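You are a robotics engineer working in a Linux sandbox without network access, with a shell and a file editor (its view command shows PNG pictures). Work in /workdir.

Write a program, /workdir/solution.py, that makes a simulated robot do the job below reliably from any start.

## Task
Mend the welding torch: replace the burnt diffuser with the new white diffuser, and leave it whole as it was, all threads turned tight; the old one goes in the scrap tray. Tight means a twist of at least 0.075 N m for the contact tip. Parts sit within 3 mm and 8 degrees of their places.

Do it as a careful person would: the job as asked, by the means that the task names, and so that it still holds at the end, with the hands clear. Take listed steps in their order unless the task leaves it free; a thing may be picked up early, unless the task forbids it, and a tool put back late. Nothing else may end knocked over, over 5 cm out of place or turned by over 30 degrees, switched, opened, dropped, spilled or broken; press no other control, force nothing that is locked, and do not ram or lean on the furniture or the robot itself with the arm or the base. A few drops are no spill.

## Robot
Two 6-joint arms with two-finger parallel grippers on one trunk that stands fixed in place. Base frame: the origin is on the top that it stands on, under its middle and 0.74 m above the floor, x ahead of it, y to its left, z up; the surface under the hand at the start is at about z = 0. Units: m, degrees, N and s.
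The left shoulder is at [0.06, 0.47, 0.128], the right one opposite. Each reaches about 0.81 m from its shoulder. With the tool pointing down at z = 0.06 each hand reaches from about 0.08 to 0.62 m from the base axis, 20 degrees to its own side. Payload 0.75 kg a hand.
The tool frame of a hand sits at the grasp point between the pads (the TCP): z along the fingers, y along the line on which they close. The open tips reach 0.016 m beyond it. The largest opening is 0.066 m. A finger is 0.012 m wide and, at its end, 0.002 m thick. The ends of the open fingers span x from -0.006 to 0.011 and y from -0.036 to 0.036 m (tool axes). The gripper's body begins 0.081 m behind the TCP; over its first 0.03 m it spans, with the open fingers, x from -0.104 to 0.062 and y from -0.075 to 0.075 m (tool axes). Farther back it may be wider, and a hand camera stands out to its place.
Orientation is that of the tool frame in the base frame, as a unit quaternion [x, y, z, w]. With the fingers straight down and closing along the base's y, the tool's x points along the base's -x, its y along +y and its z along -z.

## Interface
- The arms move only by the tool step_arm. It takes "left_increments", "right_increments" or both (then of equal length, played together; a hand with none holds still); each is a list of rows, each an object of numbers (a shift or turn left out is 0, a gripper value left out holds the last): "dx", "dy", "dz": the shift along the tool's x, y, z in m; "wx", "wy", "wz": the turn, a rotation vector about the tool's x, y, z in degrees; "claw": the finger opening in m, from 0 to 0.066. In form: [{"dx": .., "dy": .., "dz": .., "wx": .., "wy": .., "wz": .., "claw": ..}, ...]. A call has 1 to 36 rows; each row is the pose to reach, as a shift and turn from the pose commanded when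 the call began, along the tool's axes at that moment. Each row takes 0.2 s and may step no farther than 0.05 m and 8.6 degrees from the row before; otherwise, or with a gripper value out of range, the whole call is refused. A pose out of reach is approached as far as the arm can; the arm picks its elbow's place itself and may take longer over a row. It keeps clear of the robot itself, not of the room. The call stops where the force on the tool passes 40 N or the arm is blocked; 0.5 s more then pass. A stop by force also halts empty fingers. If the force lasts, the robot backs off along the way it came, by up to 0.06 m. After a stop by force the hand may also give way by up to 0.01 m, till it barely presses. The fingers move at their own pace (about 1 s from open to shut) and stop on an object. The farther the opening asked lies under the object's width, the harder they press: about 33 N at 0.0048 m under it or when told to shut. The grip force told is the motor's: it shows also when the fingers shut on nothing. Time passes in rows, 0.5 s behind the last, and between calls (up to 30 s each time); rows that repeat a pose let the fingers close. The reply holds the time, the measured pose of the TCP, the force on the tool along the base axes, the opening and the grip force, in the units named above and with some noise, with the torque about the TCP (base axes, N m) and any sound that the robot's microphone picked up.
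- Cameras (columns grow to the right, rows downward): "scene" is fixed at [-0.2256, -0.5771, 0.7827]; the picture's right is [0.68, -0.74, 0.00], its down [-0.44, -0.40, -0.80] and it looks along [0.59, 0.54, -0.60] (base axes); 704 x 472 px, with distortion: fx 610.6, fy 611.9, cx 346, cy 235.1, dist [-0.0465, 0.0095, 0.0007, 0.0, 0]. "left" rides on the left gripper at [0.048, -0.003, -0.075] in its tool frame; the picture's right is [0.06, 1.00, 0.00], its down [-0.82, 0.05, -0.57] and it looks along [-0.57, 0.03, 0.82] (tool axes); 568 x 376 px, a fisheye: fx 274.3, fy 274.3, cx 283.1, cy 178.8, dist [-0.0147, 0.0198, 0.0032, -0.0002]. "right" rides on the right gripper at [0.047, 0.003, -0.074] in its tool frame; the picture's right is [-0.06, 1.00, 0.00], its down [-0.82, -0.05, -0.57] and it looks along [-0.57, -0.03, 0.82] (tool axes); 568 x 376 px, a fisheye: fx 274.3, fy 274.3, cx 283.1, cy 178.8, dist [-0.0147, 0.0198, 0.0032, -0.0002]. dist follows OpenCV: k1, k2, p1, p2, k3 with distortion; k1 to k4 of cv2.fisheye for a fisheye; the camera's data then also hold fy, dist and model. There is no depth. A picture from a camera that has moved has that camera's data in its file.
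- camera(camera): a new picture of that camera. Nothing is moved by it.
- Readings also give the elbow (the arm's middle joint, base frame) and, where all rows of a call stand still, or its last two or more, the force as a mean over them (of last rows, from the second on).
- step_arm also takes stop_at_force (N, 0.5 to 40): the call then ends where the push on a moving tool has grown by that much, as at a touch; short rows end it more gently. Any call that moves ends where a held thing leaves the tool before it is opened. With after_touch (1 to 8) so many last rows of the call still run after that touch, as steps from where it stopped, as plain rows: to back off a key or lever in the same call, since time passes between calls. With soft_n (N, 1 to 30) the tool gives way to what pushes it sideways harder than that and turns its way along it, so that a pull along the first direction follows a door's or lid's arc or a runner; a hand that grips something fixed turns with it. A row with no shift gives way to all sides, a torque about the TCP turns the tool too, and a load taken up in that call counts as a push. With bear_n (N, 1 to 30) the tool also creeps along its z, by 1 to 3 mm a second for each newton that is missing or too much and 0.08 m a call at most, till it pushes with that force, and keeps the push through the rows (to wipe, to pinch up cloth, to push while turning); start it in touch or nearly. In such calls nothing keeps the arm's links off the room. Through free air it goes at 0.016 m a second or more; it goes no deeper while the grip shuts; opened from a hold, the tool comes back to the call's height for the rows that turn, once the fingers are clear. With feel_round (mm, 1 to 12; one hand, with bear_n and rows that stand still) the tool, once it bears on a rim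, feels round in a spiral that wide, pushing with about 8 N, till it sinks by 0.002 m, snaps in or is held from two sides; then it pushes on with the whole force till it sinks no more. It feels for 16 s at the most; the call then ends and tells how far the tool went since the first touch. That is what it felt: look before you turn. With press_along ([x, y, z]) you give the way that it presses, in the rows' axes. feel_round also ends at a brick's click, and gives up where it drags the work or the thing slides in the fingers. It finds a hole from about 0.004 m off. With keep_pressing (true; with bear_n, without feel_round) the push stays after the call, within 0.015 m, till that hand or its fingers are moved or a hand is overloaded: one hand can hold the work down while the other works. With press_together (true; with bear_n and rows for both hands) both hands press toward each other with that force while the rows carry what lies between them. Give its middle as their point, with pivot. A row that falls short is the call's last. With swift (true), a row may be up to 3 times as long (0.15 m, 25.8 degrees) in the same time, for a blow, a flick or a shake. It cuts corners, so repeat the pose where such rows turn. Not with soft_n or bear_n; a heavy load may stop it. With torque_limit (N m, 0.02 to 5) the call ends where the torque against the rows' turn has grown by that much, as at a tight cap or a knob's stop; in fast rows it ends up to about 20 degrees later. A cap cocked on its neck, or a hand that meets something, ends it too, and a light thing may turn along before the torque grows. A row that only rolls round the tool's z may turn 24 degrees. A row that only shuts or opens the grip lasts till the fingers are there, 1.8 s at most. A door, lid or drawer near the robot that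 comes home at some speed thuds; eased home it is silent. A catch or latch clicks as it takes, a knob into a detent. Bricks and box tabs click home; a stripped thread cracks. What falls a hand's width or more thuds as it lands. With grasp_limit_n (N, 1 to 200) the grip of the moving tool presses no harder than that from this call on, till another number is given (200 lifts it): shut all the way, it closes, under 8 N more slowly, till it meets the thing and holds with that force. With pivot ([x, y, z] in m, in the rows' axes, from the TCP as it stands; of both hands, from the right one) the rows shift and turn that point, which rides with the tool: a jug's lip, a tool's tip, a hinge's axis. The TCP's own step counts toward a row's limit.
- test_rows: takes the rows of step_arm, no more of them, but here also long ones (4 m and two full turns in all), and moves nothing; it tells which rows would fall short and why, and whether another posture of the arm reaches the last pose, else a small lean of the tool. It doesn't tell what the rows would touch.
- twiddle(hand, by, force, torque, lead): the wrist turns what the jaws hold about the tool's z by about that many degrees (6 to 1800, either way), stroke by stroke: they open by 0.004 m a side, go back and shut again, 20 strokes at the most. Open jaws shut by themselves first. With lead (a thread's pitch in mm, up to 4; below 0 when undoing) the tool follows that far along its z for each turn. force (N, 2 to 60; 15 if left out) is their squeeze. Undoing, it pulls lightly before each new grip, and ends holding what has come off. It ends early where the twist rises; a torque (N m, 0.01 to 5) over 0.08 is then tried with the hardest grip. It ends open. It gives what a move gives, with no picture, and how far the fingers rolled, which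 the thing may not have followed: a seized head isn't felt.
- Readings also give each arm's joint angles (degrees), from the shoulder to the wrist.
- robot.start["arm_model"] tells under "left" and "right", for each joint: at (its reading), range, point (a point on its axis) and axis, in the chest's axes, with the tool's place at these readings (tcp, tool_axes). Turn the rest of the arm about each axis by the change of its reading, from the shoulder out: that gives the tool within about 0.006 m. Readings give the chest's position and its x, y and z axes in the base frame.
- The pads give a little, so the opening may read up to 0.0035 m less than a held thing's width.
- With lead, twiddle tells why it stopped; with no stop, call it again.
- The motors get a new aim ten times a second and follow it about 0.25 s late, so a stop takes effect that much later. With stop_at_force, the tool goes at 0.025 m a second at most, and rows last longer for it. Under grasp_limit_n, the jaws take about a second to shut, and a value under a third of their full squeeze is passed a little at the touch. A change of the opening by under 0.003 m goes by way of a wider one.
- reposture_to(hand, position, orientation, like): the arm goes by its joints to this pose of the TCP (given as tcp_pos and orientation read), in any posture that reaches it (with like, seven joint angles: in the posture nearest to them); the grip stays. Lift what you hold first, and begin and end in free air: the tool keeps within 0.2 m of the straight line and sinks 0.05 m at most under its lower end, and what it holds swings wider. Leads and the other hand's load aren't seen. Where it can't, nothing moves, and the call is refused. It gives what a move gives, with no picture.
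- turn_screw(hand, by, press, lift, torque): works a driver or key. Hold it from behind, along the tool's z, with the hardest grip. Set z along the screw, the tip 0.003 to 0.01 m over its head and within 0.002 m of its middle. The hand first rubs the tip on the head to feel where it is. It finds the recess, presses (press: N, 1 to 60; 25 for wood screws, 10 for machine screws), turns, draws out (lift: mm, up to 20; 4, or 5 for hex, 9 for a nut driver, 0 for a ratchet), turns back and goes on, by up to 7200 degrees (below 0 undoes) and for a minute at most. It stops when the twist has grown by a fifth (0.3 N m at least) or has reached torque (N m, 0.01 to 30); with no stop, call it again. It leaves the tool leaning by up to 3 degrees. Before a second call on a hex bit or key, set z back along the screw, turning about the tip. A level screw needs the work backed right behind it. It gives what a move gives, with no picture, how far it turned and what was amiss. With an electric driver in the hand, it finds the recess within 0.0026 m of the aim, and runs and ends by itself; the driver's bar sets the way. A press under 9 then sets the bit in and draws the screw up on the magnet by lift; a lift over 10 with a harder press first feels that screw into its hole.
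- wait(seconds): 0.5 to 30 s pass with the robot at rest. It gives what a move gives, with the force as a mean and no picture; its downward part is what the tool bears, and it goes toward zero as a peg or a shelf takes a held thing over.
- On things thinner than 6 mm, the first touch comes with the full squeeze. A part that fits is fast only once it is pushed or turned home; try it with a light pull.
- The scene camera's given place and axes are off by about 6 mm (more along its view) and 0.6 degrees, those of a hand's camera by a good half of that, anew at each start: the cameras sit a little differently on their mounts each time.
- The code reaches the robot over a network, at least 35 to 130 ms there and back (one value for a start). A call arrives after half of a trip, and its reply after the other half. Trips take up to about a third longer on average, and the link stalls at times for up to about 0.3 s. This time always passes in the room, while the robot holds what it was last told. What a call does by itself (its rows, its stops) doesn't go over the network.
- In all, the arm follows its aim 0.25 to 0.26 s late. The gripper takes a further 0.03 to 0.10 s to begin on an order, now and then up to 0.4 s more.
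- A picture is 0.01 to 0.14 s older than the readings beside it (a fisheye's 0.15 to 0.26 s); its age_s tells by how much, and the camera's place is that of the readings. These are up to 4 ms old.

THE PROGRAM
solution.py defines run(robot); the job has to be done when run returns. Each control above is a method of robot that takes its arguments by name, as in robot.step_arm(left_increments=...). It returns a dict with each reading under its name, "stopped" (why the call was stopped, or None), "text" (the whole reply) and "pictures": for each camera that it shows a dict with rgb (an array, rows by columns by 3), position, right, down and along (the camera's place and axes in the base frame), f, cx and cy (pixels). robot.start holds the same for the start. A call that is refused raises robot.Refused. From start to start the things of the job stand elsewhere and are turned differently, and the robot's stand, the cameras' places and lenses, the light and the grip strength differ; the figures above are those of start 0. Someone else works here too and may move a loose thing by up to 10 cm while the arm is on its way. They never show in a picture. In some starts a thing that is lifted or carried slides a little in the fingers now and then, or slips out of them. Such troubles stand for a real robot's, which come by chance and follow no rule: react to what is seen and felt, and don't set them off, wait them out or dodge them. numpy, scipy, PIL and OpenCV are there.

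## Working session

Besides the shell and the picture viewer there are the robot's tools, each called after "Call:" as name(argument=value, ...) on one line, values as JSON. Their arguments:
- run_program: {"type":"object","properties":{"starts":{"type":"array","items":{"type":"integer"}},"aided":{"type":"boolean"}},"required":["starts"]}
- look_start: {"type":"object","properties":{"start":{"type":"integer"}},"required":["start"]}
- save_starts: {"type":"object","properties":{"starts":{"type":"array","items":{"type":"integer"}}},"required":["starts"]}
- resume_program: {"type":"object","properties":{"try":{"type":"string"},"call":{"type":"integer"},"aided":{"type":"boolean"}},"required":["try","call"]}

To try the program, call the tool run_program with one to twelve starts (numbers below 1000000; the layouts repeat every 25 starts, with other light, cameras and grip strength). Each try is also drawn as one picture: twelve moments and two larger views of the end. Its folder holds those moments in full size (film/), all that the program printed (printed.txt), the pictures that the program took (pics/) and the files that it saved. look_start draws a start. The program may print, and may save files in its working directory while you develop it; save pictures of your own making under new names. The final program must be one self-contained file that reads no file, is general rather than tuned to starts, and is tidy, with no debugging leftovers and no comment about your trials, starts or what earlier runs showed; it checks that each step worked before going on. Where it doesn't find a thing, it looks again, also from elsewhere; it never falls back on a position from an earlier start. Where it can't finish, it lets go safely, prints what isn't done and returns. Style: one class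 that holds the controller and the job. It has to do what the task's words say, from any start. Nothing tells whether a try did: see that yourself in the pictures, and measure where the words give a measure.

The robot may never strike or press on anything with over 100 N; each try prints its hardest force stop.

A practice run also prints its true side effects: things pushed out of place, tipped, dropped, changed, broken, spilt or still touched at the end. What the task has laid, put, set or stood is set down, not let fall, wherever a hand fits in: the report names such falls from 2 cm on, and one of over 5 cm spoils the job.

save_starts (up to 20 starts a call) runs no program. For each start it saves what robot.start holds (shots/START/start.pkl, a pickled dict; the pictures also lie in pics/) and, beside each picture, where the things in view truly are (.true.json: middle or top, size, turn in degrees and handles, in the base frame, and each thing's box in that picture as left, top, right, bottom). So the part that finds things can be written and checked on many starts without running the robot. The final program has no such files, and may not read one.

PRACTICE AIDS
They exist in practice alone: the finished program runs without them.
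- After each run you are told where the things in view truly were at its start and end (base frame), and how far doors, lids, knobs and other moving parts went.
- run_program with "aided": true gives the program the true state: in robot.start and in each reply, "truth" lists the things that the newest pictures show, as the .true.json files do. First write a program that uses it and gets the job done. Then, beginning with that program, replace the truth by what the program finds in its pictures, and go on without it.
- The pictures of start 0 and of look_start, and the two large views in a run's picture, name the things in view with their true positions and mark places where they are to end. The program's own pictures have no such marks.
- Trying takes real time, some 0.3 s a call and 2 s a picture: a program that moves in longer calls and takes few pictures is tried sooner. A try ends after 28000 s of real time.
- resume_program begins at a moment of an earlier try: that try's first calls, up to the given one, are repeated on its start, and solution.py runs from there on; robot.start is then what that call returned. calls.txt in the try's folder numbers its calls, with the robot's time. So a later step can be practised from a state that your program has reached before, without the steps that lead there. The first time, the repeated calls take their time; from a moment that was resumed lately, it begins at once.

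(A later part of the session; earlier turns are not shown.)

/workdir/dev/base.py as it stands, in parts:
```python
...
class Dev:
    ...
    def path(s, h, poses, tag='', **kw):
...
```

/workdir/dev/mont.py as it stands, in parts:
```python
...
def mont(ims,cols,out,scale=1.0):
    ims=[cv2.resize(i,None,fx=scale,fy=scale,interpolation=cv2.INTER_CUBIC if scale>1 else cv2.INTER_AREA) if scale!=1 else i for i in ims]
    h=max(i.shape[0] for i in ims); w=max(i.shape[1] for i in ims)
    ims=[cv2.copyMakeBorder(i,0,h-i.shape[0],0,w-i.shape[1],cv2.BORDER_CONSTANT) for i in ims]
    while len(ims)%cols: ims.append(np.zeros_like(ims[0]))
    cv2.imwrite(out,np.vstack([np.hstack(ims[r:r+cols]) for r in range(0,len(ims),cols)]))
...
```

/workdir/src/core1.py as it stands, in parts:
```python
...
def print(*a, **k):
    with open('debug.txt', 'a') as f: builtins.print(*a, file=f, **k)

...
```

Call:
run_program(starts=[20,23,6], aided=true)

```text
start 20: the program ran to its end; ended at 100 s after 108 calls; force stops 0; side effects: none; picture: runs/007_start20/film.png
truly, at the start (base frame, m): white diffuser middle [0.344, 0.162, 0.012], turned -3.0 degrees; contact tip middle [0.31, 0.05, 0.163], turned -90.0 degrees; gas nozzle middle [0.31, 0.05, 0.145], turned -90.0 degrees; torch scrap top [0.26, -0.19, 0.004], turned -90.0 degrees; torch leaflet middle [0.522, 0.129, 0.133], turned -96.0 degrees; scrap tray middle [0.26, -0.19, 0.015], turned -90.0 degrees
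truly, at the end (base frame, m): white diffuser middle [0.344, 0.162, 0.012], turned -3.0 degrees; contact tip middle [0.31, 0.05, 0.163], turned -90.0 degrees; gas nozzle middle [0.31, 0.05, 0.145], turned -90.0 degrees; torch scrap top [0.26, -0.19, 0.004], turned -90.0 degrees; torch leaflet middle [0.522, 0.129, 0.133], turned -96.0 degrees; scrap tray middle [0.26, -0.19, 0.015], turned -90.0 degrees

start 23: the program ran to its end; ended at 102 s after 108 calls; force stops 0; side effects: none; picture: runs/007_start23/film.png
truly, at the start (base frame, m): white diffuser middle [0.322, 0.154, 0.012], turned 158.0 degrees; contact tip middle [0.26, 0.1, 0.163], turned -90.0 degrees; gas nozzle middle [0.26, 0.1, 0.145], turned -90.0 degrees; torch scrap top [0.21, -0.14, 0.004], turned -90.0 degrees; torch leaflet middle [0.501, 0.126, 0.133], turned -82.0 degrees
truly, at the end (base frame, m): white diffuser middle [0.322, 0.154, 0.012], turned 158.0 degrees; contact tip middle [0.26, 0.1, 0.163], turned -90.0 degrees; gas nozzle middle [0.26, 0.1, 0.145], turned -90.0 degrees; torch scrap top [0.21, -0.14, 0.004], turned -90.0 degrees; torch leaflet middle [0.501, 0.126, 0.133], turned -82.0 degrees; scrap tray middle [0.21, -0.14, 0.015], turned -90.0 degrees

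start 6: the program ran to its end; ended at 98 s after 108 calls; force stops 0; side effects: none; picture: runs/007_start6/film.png
truly, at the start (base frame, m): white diffuser middle [0.35, 0.229, 0.012], turned -147.0 degrees; contact tip middle [0.31, 0.1, 0.163], turned -90.0 degrees; gas nozzle middle [0.31, 0.1, 0.145], turned -90.0 degrees; torch scrap top [0.26, -0.14, 0.004], turned -90.0 degrees; torch leaflet middle [0.547, 0.111, 0.133], turned -79.0 degrees
truly, at the end (base frame, m): white diffuser middle [0.35, 0.229, 0.012], turned -147.0 degrees; contact tip middle [0.31, 0.1, 0.163], turned -90.0 degrees; gas nozzle middle [0.31, 0.1, 0.145], turned -90.0 degrees; torch scrap top [0.26, -0.14, 0.004], turned -90.0 degrees; torch leaflet middle [0.547, 0.111, 0.133], turned -79.0 degrees; scrap tray middle [0.26, -0.14, 0.015], turned -90.0 degrees
```

```bash
cd /workdir; python3 -c "import matplotlib; print(matplotlib.__version__)"; cat > /tmp/b.py <<'E'
import pickle,numpy as np,cv2,glob,sys
sys.path.insert(0,'/workdir/dev'); from mont import mont
np.set_printoptions(precision=2,suppress=True,linewidth=200)
ims=[]
for st in(20,23,6):
    rec=pickle.load(open(f'runs/007_start{st}/rec.pkl','rb')); r=[x for x in rec if x[0] in('stair','wait')]
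    U=np.degrees([x[2] for x in r]); Q=np.degrees([x[3] for x in r])
    for j in range(6):
        im=np.full((250,270,3),255,np.uint8); c=U[:,j].mean(); s=230/np.ptp(U[:,j])
        for i in range(len(U)):
            cv2.circle(im,(int(15+3.3*i),int(125-(U[i,j]-c)*s)),1,(0,0,0),-1); cv2.circle(im,(int(15+3.3*i),int(125-(Q[i,j]-c)*s)),2,(0,0,255),-1)
        cv2.putText(im,f'{st} j{j} span {np.ptp(U[:,j]):.1f}',(100,15),0,.45,(255,0,0),1); ims.append(im)
    if st!=6:
      for x in rec:
        if x[0] in('up','dn','s'): print(x[0],np.degrees(x[2]-x[3]),(np.array(x[7])-x[6])*1e3,end=' | ' if x[0]=='up' else '\n') if x[0]!='dn' or abs(x[6][2]-.22)<.002 or abs(x[6][2]-.228)<.002 else None
mont(ims,6,'v/b.png')
E
python3 /tmp/b.py
```

```text
s [ 0.14 -0.32  0.39  0.04 -0.68 -0.57] [ 0.9  1.1 -0.7]
up [-0.23 -1.75 -1.07  0.06 -0.13 -0.09] [ -1.5  -0.7 -20.4] | dn [-0.21 -2.24  0.33  0.05 -0.47  0.  ] [ -0.1  -3.4 -16.6]
dn [-0.23 -2.28  0.14  0.1  -0.36  0.02] [ -0.3  -2.9 -18. ]
up [-0.18 -1.6  -1.11  0.13  0.39 -0.1 ] [ -0.3  -1.7 -19.1] | dn [-0.19 -2.13  0.35  0.13 -0.49 -0.01] [  0.2  -3.1 -15.5]
dn [-0.23 -2.17  0.22  0.13 -0.4   0.02] [ -0.2  -2.9 -16.6]
up [-0.24 -1.42 -0.79  0.15  0.12 -0.09] [ -0.9  -1.6 -16. ] | dn [-0.21 -1.94  0.04  0.14 -0.31  0.06] [ -0.2  -2.5 -15.7]
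dn [-0.19 -1.99  0.36  0.15 -0.49  0.09] [  0.1  -2.7 -14.4]
up [-0.13 -1.33 -0.93  0.14  0.28 -0.02] [ -0.1  -1.2 -16. ] | dn [-0.17 -1.86  0.25  0.16 -0.39  0.05] [  0.3  -2.6 -13.9]
dn [-0.18 -1.9   0.24  0.16 -0.5   0.09] [  0.   -2.1 -14.3]
up [-0.21 -1.17 -1.    0.17  0.21 -0.13] [ -0.9  -0.8 -15.1] | dn [-0.18 -1.66  0.25  0.16 -0.5   0.04] [ -0.1  -2.  -12.3]
dn [-0.19 -1.75  0.36  0.18 -0.56  0.07] [  0.   -2.1 -12.5]
up [-0.11 -1.08 -1.11  0.17  0.21 -0.03] [ -0.3  -0.  -15. ] | dn [-0.09 -1.6   0.21  0.09 -0.35  0.13] [  0.5  -2.1 -12. ]
dn [-0.13 -1.65  0.1   0.07 -0.3   0.16] [  0.   -1.9 -13. ]
s [ 0.01 -0.26 -0.18 -0.02  0.    0.04] [-0.1  0.2 -3.1]
s [ 0.21 -0.07  0.24 -0.09 -0.46 -0.55] [0.8 1.1 0.6]
up [-0.31 -1.73 -0.65  0.02 -0.37 -0.33] [ -1.9  -0.8 -16. ] | dn [-0.26 -1.84  0.13  0.08 -0.5  -0.23] [ -0.8  -2.2 -12.3]
dn [-0.25 -1.76  0.34  0.05 -0.49 -0.2 ] [ -0.7  -2.7 -10.6]
up [-0.25 -1.66 -0.71  0.09  0.08 -0.36] [ -0.9  -1.8 -15.6] | dn [-0.13 -1.76  0.14  0.08 -0.28 -0.23] [  0.3  -2.5 -11.6]
dn [-0.15 -1.66  0.29  0.08 -0.32 -0.17] [  0.2  -2.6 -10.1]
up [-0.28 -1.48 -0.95  0.12  0.23 -0.29] [ -1.2  -1.2 -15.7] | dn [-0.17 -1.57  0.27  0.11 -0.35 -0.16] [ 0.1 -2.5 -9.6]
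dn [-0.19 -1.52  0.33  0.09 -0.37 -0.13] [-0.1 -2.5 -8.9]
up [-0.16 -1.38 -0.73  0.14  0.15 -0.18] [ -0.2  -1.1 -13.8] | dn [-0.11 -1.46  0.54  0.1  -0.51 -0.07] [ 0.5 -2.6 -7.3]
dn [-0.08 -1.46  0.29  0.09 -0.42 -0.03] [ 0.4 -1.8 -8.7]
up [-0.13 -1.24 -0.96  0.15  0.16 -0.14] [ -0.4  -0.1 -14.1] | dn [-0.08 -1.38  0.41  0.14 -0.56 -0.02] [ 0.6 -1.7 -7.6]
dn [-0.07 -1.29  0.25  0.14 -0.39  0.01] [ 0.6 -1.4 -7.8]
up [-0.11 -1.2  -0.79  0.16  0.1  -0.13] [ -0.1  -0.3 -12.9] | dn [-0.09 -1.32  0.34  0.14 -0.56 -0.12] [ 0.4 -1.4 -7.6]
dn [-0.1  -1.25  0.46  0.12 -0.54 -0.11] [ 0.4 -1.8 -6.4]
s [ 0.   -0.04 -0.08  0.03  0.05  0.08] [ 0.1  0.1 -0.7]Traceback (most recent call last):
  File "<string>", line 1, in <module>
    import matplotlib; print(matplotlib.__version__)
    ^^^^^^^^^^^^^^^^^
ModuleNotFoundError: No module named 'matplotlib'
```

View /workdir/v/a.png

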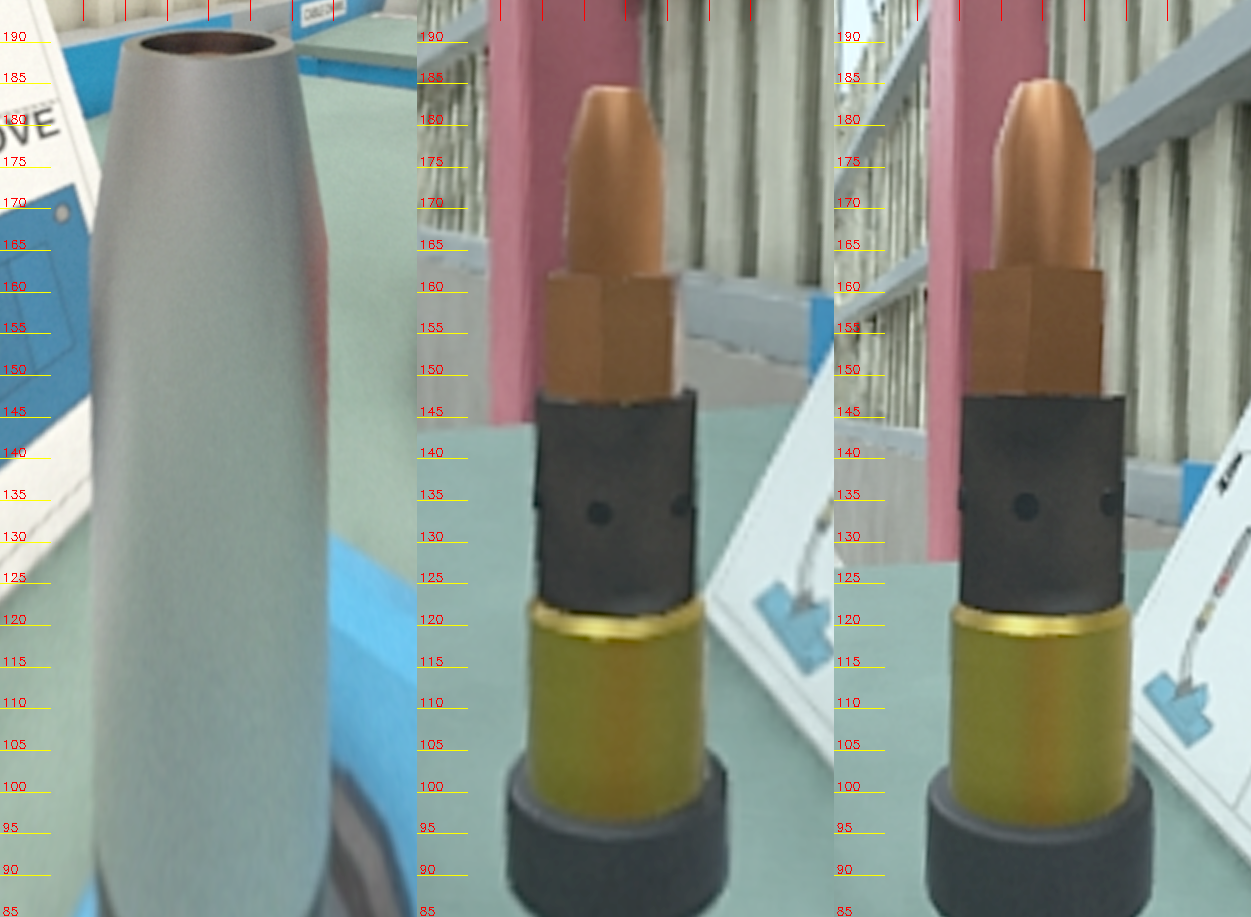

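View /workdir/v/b.png

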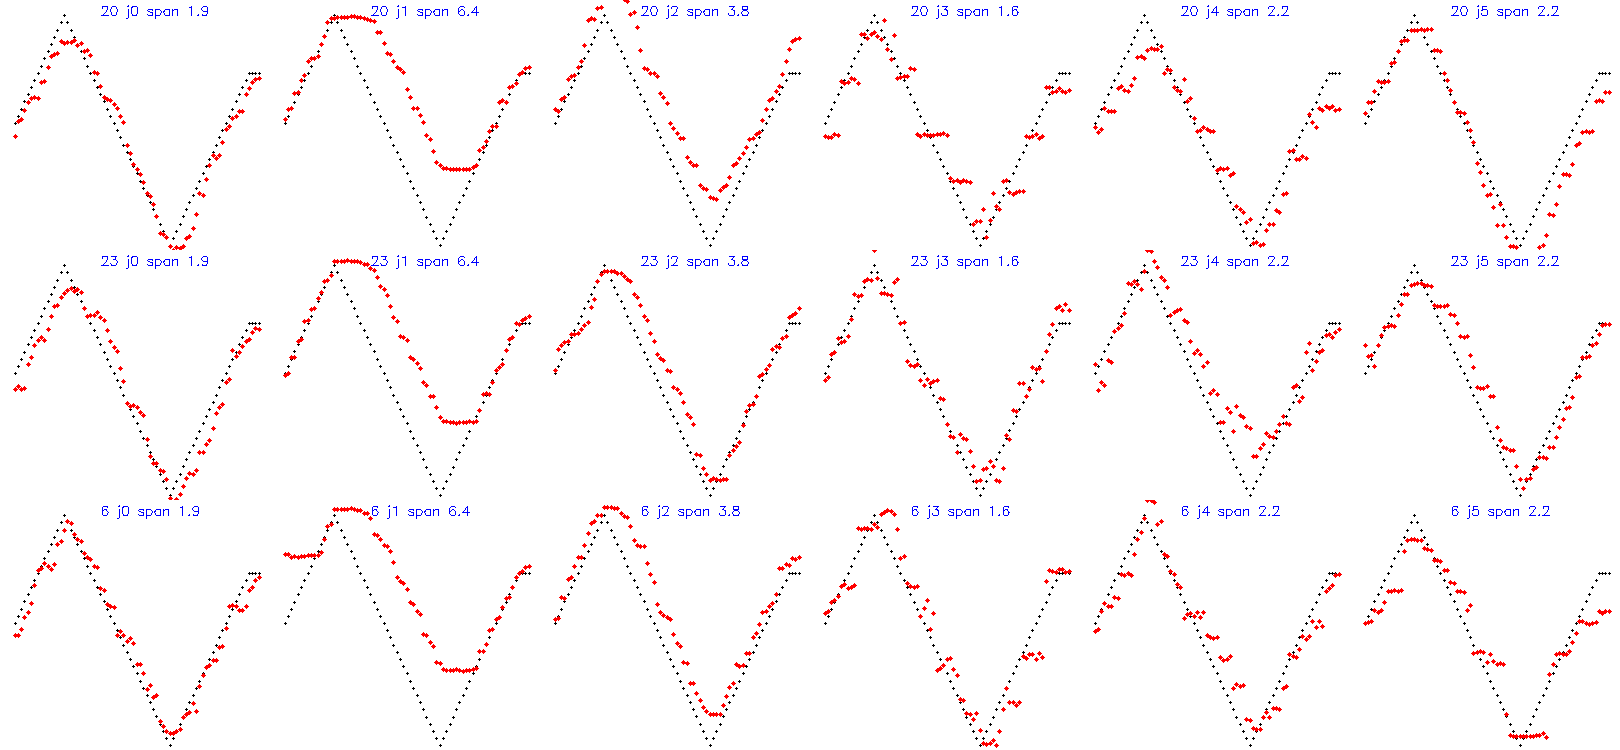

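```bash
cd /workdir; ls; wc -l src/* dev/*; cat src/core0.py
```

```text
dev
pics
runs
shots
solution.py
src
start0
v
      201 src/core0.py
       49 src/core1.py
       29 dev/ba0.py
       50 dev/base.py
    27261 dev/cal0.pkl
    29049 dev/cal1.pkl
       33 dev/cam.py
       20 dev/e1.py
       17 dev/e2.py
       19 dev/e3.py
       30 dev/e4.py
       19 dev/e5.py
       25 dev/finger.pkl
       47 dev/fingerba.py
       98 dev/fit0.py
       28 dev/kfit.py
       25 dev/kin.py
        9 dev/mont.py
       14 dev/side.py
    57023 total
import os, pickle, time
from types import SimpleNamespace
import cv2
import numpy as np
np.set_printoptions(precision=4, suppress=True, linewidth=200)
HANDS = ("left", "right")
JOINTS = [0, 1, 3, 4, 5, 6]
SLACK = np.radians([0.22, 0.85, 0.45, 0.12, 0.22, 0.22])
BLUE = np.array([-1.0, 0.0, 1.0]); GREY = np.array([0.3, 0.59, 0.11]); RED = np.array([1.0, 0.0, 0.0]); NOT_GREEN = np.array([2.0, -2.0, 0.0])
UP = np.array([0.0, 0.0, 1.0])

def rot(v): return cv2.Rodrigues(np.asarray(v, float))[0]
def rotvec(R): return cv2.Rodrigues(np.ascontiguousarray(R[:3, :3]))[0].ravel()
def frame(p=(0, 0, 0), R=np.eye(3)):
    T = np.eye(4); T[:3, :3] = R; T[:3, 3] = p
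    return T
def nudge(x): return frame(x[3:6], rot(x[:3]))
def apply(T, P): return np.asarray(P) @ T[:3, :3].T + T[:3, 3]
inv = np.linalg.inv
def gap(A, B): return np.r_[rotvec(B[:3, :3] @ A[:3, :3].T), B[:3, 3] - A[:3, 3]]
def tool(p, heading, lean=0.0):
    return frame(p, rot([0, 0, np.radians(heading)]) @ rot([0, -np.radians(lean), 0]) @ np.diag([-1.0, 1, -1]))
def shifted(T, d):
    return frame(T[:3, 3] + d, T[:3, :3])

class Core:
    def __init__(self, robot):
        self.robot = robot; self.now = robot.start; self.log = []
        self.arms = {h: self.describe_arm(h) for h in HANDS}
        self.top = 'nozzle'
    def describe_arm(self, hand):
        start = self.robot.start; model = start["arm_model"][hand]; chest = np.array(start["chest position"])
        axes = np.array(model["axis"], float)[JOINTS]
        arm = SimpleNamespace(name=hand, at=np.radians(model["at"])[JOINTS], points=np.array(model["point"])[JOINTS] + chest,
                              axes=axes / np.linalg.norm(axes, axis=1)[:, None], limits=np.radians(model["range"])[JOINTS],
                              rest=frame(np.array(model["tcp"]) + chest, rot(rotvec(np.array(model["tool_axes"]).T))))
        arm.error = np.zeros(15)
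        arm.cov = np.diag(np.r_[np.radians([1.5, 1.5, 1.5, 2.5, 2, 2]), [0.008] * 3, [0.004] * 3, [0.008, 0.008, 0.003]] ** 2)
        arm.aim = self.read_pose(arm); arm.seen_at = self.joints(arm); arm.base = np.eye(4)
        arm.mount = inv(self.read_pose(arm)) @ self.camera_pose(start["pictures"][hand])
        return arm
    def read_pose(self, arm):
        q = np.array(self.now[arm.name + "_orientation"], float); n = np.linalg.norm(q[:3])
        return frame(self.now[arm.name + "_tcp_pos"], rot(q[:3] / n * 2 * np.arctan2(n, q[3])))
    def joints(self, arm):
        q = np.radians(self.now[arm.name + "_joint angles"])[JOINTS]
        T, J = self.forward(arm, q); w = np.r_[[1 / 0.001] * 3, [1 / 0.00005] * 3]; A = J * w[:, None]
        return q + np.linalg.solve(A.T @ A + np.eye(6) / 0.0005 ** 2, A.T @ (w * gap(T, self.read_pose(arm))))
    @staticmethod
    def camera_pose(pic):
        return frame(pic["position"], rot(rotvec(np.array([pic["right"], pic["down"], pic["along"]]).T)))
    @staticmethod
    def forward(arm, q):
        T = np.eye(4); points, axes = [], []
        for p, a, d in zip(arm.points, arm.axes, q - arm.at):
            points.append(apply(T, p)); axes.append(T[:3, :3] @ a); R = rot(a * d); T = T @ frame(p - R @ p, R)
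        T = T @ arm.rest; axes = np.array(axes)
        return T, np.vstack([axes.T, np.cross(axes, T[:3, 3] - np.array(points)).T])
    def true_pose(self, arm, q=None, error=None):
        q = self.joints(arm) if q is None else q; e = arm.error if error is None else error
        return frame(e[12:]) @ arm.base @ self.forward(arm, q + e[:6])[0] @ nudge(e[6:12])
    def solve(self, arm, T, q):
        e = arm.error; goal = inv(frame(e[12:]) @ arm.base) @ T @ inv(nudge(e[6:12])); w = np.array([0.2] * 3 + [1.0] * 3)
        for _ in range(60):
            at, J = self.forward(arm, q + e[:6]); miss = w * gap(at, goal)
            if np.linalg.norm(miss) < 2e-5: return q
            A = J * w[:, None]; dq = np.linalg.solve(A.T @ A + 2e-5 * np.eye(6), A.T @ miss)
            q = np.clip(q + dq * min(1, 0.4 / np.abs(dq).max()), arm.limits[:, 0], arm.limits[:, 1])
        return None
    # motion
    def call(self, name, **kw):
        rep = getattr(self.robot, name)(**kw)
        if "left_tcp_pos" in rep: self.now = rep
        return rep
    def play(self, arm, qs, claw=None, **kw):
        for i in range(0, len(qs), 36):
            rows = []
            for q in qs[i:i + 36]:
                T = self.forward(arm, q)[0]; D = inv(arm.aim) @ T
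                rows.append(dict(zip(("dx", "dy", "dz", "wx", "wy", "wz"), map(float, np.r_[D[:3, 3], np.degrees(rotvec(D))]))))
                if claw is not None: rows[-1]["claw"] = claw
            rep = self.call("step_arm", **{arm.name + "_increments": rows}, **kw); arm.aim = T
            if rep["stopped"]:
                arm.aim = self.read_pose(arm); break
        return rep
    def line(self, arm, T, step=0.03, q=None):
        if q is None:
            q = self.joints(arm)
            for _ in range(3):
                at, J = self.forward(arm, q); q = q + np.linalg.solve(J, gap(at, arm.aim))
        A = self.true_pose(arm, q); d = gap(A, T)
        n = int(np.ceil(max(np.linalg.norm(d[3:]) / step, np.degrees(np.linalg.norm(d[:3])) / 7.5, 0.01))); qs = []
        for k in range(1, n + 1):
            q = self.solve(arm, frame(A[:3, 3] + d[3:] * k / n, rot(d[:3] * k / n) @ A[:3, :3]), q)
            if q is None: raise RuntimeError('out of reach')
            qs.append(q)
        return qs
    def dither(self, q, amps=(2.0, 1.7, 1.45, 1.25, 1.1, 0.95, 0.8, 0.6), rep=1):
        return [q + SLACK * a * (-1) ** i for i, a in enumerate(amps) for _ in range(rep)] + [q]
    def move(self, arm, T, step=0.03, claw=None, **kw):
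        return self.play(arm, self.line(arm, T, step), claw, **kw)
    def place(self, arm, T, step=0.03, claw=None, tol=0.0005, **dk):
        for i in range(3):
            qs = self.line(arm, T, step); rep = self.play(arm, qs + self.dither(qs[-1], **dk), claw); arm.aim = self.read_pose(arm)
            g = gap(self.true_pose(arm), T); print('   place', i, np.degrees(g[:3]).round(2), (g[3:] * 1e3).round(1), np.degrees(self.joints(arm) - qs[-1]).round(2))
            if np.linalg.norm(g[3:]) < tol or rep['stopped']: break
    def grip(self, arm, claw, n=1, **kw):
        return self.call('step_arm', **{arm.name + '_increments': [dict(claw=claw)] * n}, **kw)
    # vision
    @staticmethod
    def project(pic, P):
        k = pic["dist"]; r = np.hypot(P[..., 0], P[..., 1]) + 1e-12; t = np.arctan2(r, P[..., 2]); t2 = t * t
        s = t * (1 + t2 * (k[0] + t2 * (k[1] + t2 * (k[2] + t2 * k[3])))) / r
        return np.stack([pic["f"] * P[..., 0] * s + pic["cx"], pic["fy"] * P[..., 1] * s + pic["cy"]], -1)
    def snap(self, arm, tag=''):
        rep = self.call("camera", camera=arm.name); pic = dict(rep["pictures"][arm.name])
        self.log.append(dict(tag=tag, hand=arm.name, pic=dict(pic), now={k: v for k, v in self.now.items() if k != 'pictures'}, truth=rep.get('truth'), tool=self.true_pose(arm), cam=self.true_pose(arm) @ arm.mount))
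        pic["smooth"] = cv2.GaussianBlur(pic["rgb"].astype(np.float32), (0, 0), 0.6)
        w = self.now[arm.name + '_grip_width'] / 2; m = np.zeros(pic['rgb'].shape[:2], np.uint8)
        for s in (-1, 1):
            P = np.array([[x, s * (w + y), z] for z, xs, ys in ((0.018, (-.008, .011), (-.002, .005)), (-0.02, (-.018, .018), (-.002, .016)), (-0.05, (-.028, .028), (-.002, .03)), (-0.065, (-.03, .03), (-.002, .03))) for x in xs for y in ys])
            cv2.fillConvexPoly(m, cv2.convexHull(self.project(pic, apply(inv(arm.mount), P)).astype(np.int32)), 1)
        yy, xx = np.mgrid[:376, :568]; m[(np.hypot(xx - 283, yy - 185) > 295) | (yy > 340)] = 1
        pic['hidden'] = cv2.dilate(m, np.ones((9, 9), np.uint8)) > 0
        return pic
    @staticmethod
    def ring(c, r, n, colour, sign=1, fine=0):
        a = np.arange(n) * 2 * np.pi / n; N = np.c_[np.cos(a), np.sin(a), 0 * a]
        return np.c_[c + r * N, sign * N, np.cross(UP, N), np.tile(colour, (n, 1)), np.full(n, fine)]
    @staticmethod
    def edge(a, b, out, n, colour, fine=0):
        a, b = np.array(a, float), np.array(b, float); t = (np.arange(n)[:, None] + 1) / (n + 1)
        return np.c_[a + (b - a) * t, np.tile(np.r_[out, (b - a) / np.linalg.norm(b - a), colour, fine], (n, 1))]
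    def box(self, eye, x0, x1, y0, y1, hx, hy, colour, n, fine=0, base=0.0):
        E = []
        for x, s in ((x0, -1), (x1, 1)):
            z = base if s * (eye[0] - x) > 0 else hx; E.append(self.edge([x, y0, z], [x, y1, z], [s, 0, 0], n[0], colour, fine))
        for y, s in ((y0, -1), (y1, 1)):
            z = base if s * (eye[1] - y) > 0 else hy; E.append(self.edge([x0, y, z], [x1, y, z], [0, s, 0], n[1], colour, fine))
        return E
    def fixture_edges(self, eye):
        E = self.box(eye, -.0448, .0448, -.11, .0396, .008, .008, BLUE, (24, 15)) + self.box(eye, -.085, -.015, .097, .3037, .014, .003, NOT_GREEN, (16, 8))
        E += [self.ring([x, y, .0092], .0037, 8, RED, 1, 1) for x in (-.033, .033) for y in (-.0986, .028)]
        E += [self.ring([-.05, .2003, .0142], .0077, 16, GREY, 1, 1), self.ring([-.05, .2003, .0142], .0042, 8, GREY, -1, 1)]
        for y in (.1401, .2003, .2605): E += self.box(eye, -.083, -.0694, y - .0273, y + .0273, .0142, .0142, GREY, (6, 3), 2, .0142)
        if self.top == 'nozzle': E += [self.ring([0, 0, .187], .010, 24, RED, 1, 2), self.ring([0, 0, .187], .00785, 24, GREY, -1, 1)]
        return np.vstack(E)
    def find_edges(self, pic, E, C, reach):
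        P = apply(C, E[:, :3]); uv = self.project(pic, P)
        t = self.project(pic, P + 1e-4 * E[:, 6:9] @ C[:3, :3].T) - uv; n = np.c_[t[:, 1], -t[:, 0]]; n /= np.linalg.norm(n, axis=1)[:, None] + 1e-12
        n *= np.sign(((self.project(pic, P + 1e-4 * E[:, 3:6] @ C[:3, :3].T) - uv) * n).sum(1))[:, None]
        s = np.arange(-reach - 1, reach + 1.01, 0.5); pts = (uv[:, None] + n[:, None] * s[:, None]).astype(np.float32)
        prof = (cv2.remap(pic["smooth"], pts[..., 0], pts[..., 1], cv2.INTER_CUBIC, borderMode=cv2.BORDER_REPLICATE) * E[:, None, 9:12]).sum(-1)
        g = prof[:, :-2] - prof[:, 2:]; s = s[1:-1]; k = np.argmax(g[:, 1:-1] * np.exp(-0.5 * (s[1:-1] / reach) ** 2), 1) + 1; i = np.arange(len(E))
        a, b, c = g[i, k - 1], g[i, k], g[i, k + 1]; off = s[k] + 0.25 * (a - c) / np.minimum(a - 2 * b + c, -1e-6)
        iu = np.clip(uv.astype(int), 0, [567, 375]); vis = (uv > 3).all(1) & (uv < [564, 372]).all(1) & ~pic['hidden'][iu[:, 1], iu[:, 0]]
        return uv + n * np.clip(off, -reach, reach)[:, None], n, vis & (b > 6) & (b >= a) & (b >= c), vis
    def fit(self, pic, E, view, cov, reaches, x=None):
        x = np.zeros(len(cov)) if x is None else x; prior = inv(cov)
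        for reach, fine in reaches:
            m, n, ok, vis = self.find_edges(pic, E, view(x), reach); ok &= E[:, 12] <= fine
            f = lambda x: ((self.project(pic, apply(view(x), E[ok, :3])) - m[ok]) * n[ok]).sum(1)
            r = f(x); J = np.array([(f(x + 1e-6 * e) - r) / 1e-6 for e in np.eye(len(x))]).T; dx = np.zeros(len(x))
            for scale in (1, 0.6, 0.35, 0.2, 0.2):
                w = 1 / (1 + ((r + J @ dx) / (scale * reach)) ** 2) ** 1.5 / (0.5 * reach) ** 2
                info = prior + (J.T * w) @ J; dx = np.linalg.solve(info, -prior @ x - (J.T * w) @ r)
            x = x + dx
        return x, inv(info), int((np.abs(f(x)) < 0.8).sum()), int(vis.sum())
    def coarse(self, pic, C, W):
        img = pic['smooth']; blue = np.clip((img[..., 2] - img[..., 0]) / (img.sum(-1) + 10) * 6 - .6, 0, 1); lum = img @ GREY
        tab = np.median(lum[(img[..., 1] > img[..., 0] * 1.08) & (img[..., 1] > img[..., 2] * 1.05)]); dark = np.clip((tab * .8 - lum) / (tab * .15), 0, 1) * (1 - blue); S = 0
        for ch, (x0, x1, y0, y1, z) in ((blue, (-.045, .045, -.11, .04, .006)), (dark, (-.085, -.015, .1, .3, .01))):
            X, Y = np.meshgrid(np.arange(x0 - .0175, x1 + .02, .005), np.arange(y0 - .0175, y1 + .02, .005)); w = np.where((X > x0) & (X < x1) & (Y > y0) & (Y < y1), 1., -1.).ravel()
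            big = cv2.copyMakeBorder(((ch - .5) * ~pic['hidden']).astype(np.float32), 2 * W, 2 * W, 2 * W, 2 * W, cv2.BORDER_CONSTANT, value=0)
            uv = np.round(self.project(pic, apply(inv(C), np.c_[X.ravel(), Y.ravel(), np.full(X.size, z)]))).astype(int) + W
            t = np.zeros((376 + 2 * W, 568 + 2 * W), np.float32); ok = (uv >= 0).all(1) & (uv < t.shape[::-1]).all(1)
            np.add.at(t, (uv[ok, 1], uv[ok, 0]), w[ok]); S = S + cv2.matchTemplate(big, t, cv2.TM_CCORR)
        j, i = np.unravel_index(np.argmax(S), S.shape)
        return np.array([j - W, W - i, 0, 0, 0, 0]) / pic['f']
    def look(self, arm, tag=''):
        pic = self.snap(arm, tag); q = self.joints(arm); moved = np.abs(q - arm.seen_at).max(); arm.seen_at = q
        arm.cov = arm.cov + np.diag(np.r_[[np.radians(0.04 + 0.15 * min(moved, 1))] * 6, np.zeros(6), [0.0002 + 0.0008 * min(moved, 1)] * 3] ** 2)
        C = self.true_pose(arm, q) @ arm.mount
        def change(e):
            D = inv(C) @ self.true_pose(arm, q, arm.error + e) @ arm.mount
            return np.r_[rotvec(D), D[:3, 3]]
        H = np.array([change(1e-4 * e) / 1e-4 for e in np.eye(15)]).T; S = H @ arm.cov @ H.T
        rough = np.trace(S[:3, :3]) > np.radians(1.5) ** 2
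        x = self.coarse(pic, C, 50) if rough else None
        reaches = [(14, 0), (10, 0)] * int(rough) + [(7, 0), (6, 1), (4, 2), (3, 2), (2, 2), (2, 2)]
        x, post, good, vis = self.fit(pic, self.fixture_edges(C[:3, 3]), lambda x: inv(C @ nudge(x)), S, reaches, x)
        K = arm.cov @ H.T @ inv(S); arm.error = arm.error + K @ x; arm.cov = arm.cov - K @ (S - post) @ K.T
        pic['pose'] = self.true_pose(arm, q) @ arm.mount; self.log[-1].update(cam=pic['pose'], tool=self.true_pose(arm, q))
        print(f'look {len(self.log)-1} {tag} {arm.name} {good}/{vis} d', np.degrees(x[:3]).round(2), (x[3:] * 1e3).round(1), 'tcp', self.true_pose(arm, q)[:3, 3])
        return pic
    def show(self, arm, tag=''):
        h = arm.name; n = self.now; T = self.true_pose(arm)
        print(f"{tag:8s} t={n['time_s']:.1f} p={(T[:3,3]*1e3).round(1)} z={T[:3,2].round(3)} F={n[h+'_wrist_force']} T={n[h+'_wrist_torque']} w={n[h+'_grip_width']} gf={n[h+'_gripper_force']} stop={n['stopped']}")
        extra = [l for l in n['text'].split('\n') if not l.startswith(('left_', 'right_', 'chest', 'time_s', 'left joints', 'right joints'))]
        if extra: print('        ', extra)
    def save(self): pickle.dump(self.log, open('log.pkl', 'wb'))
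```

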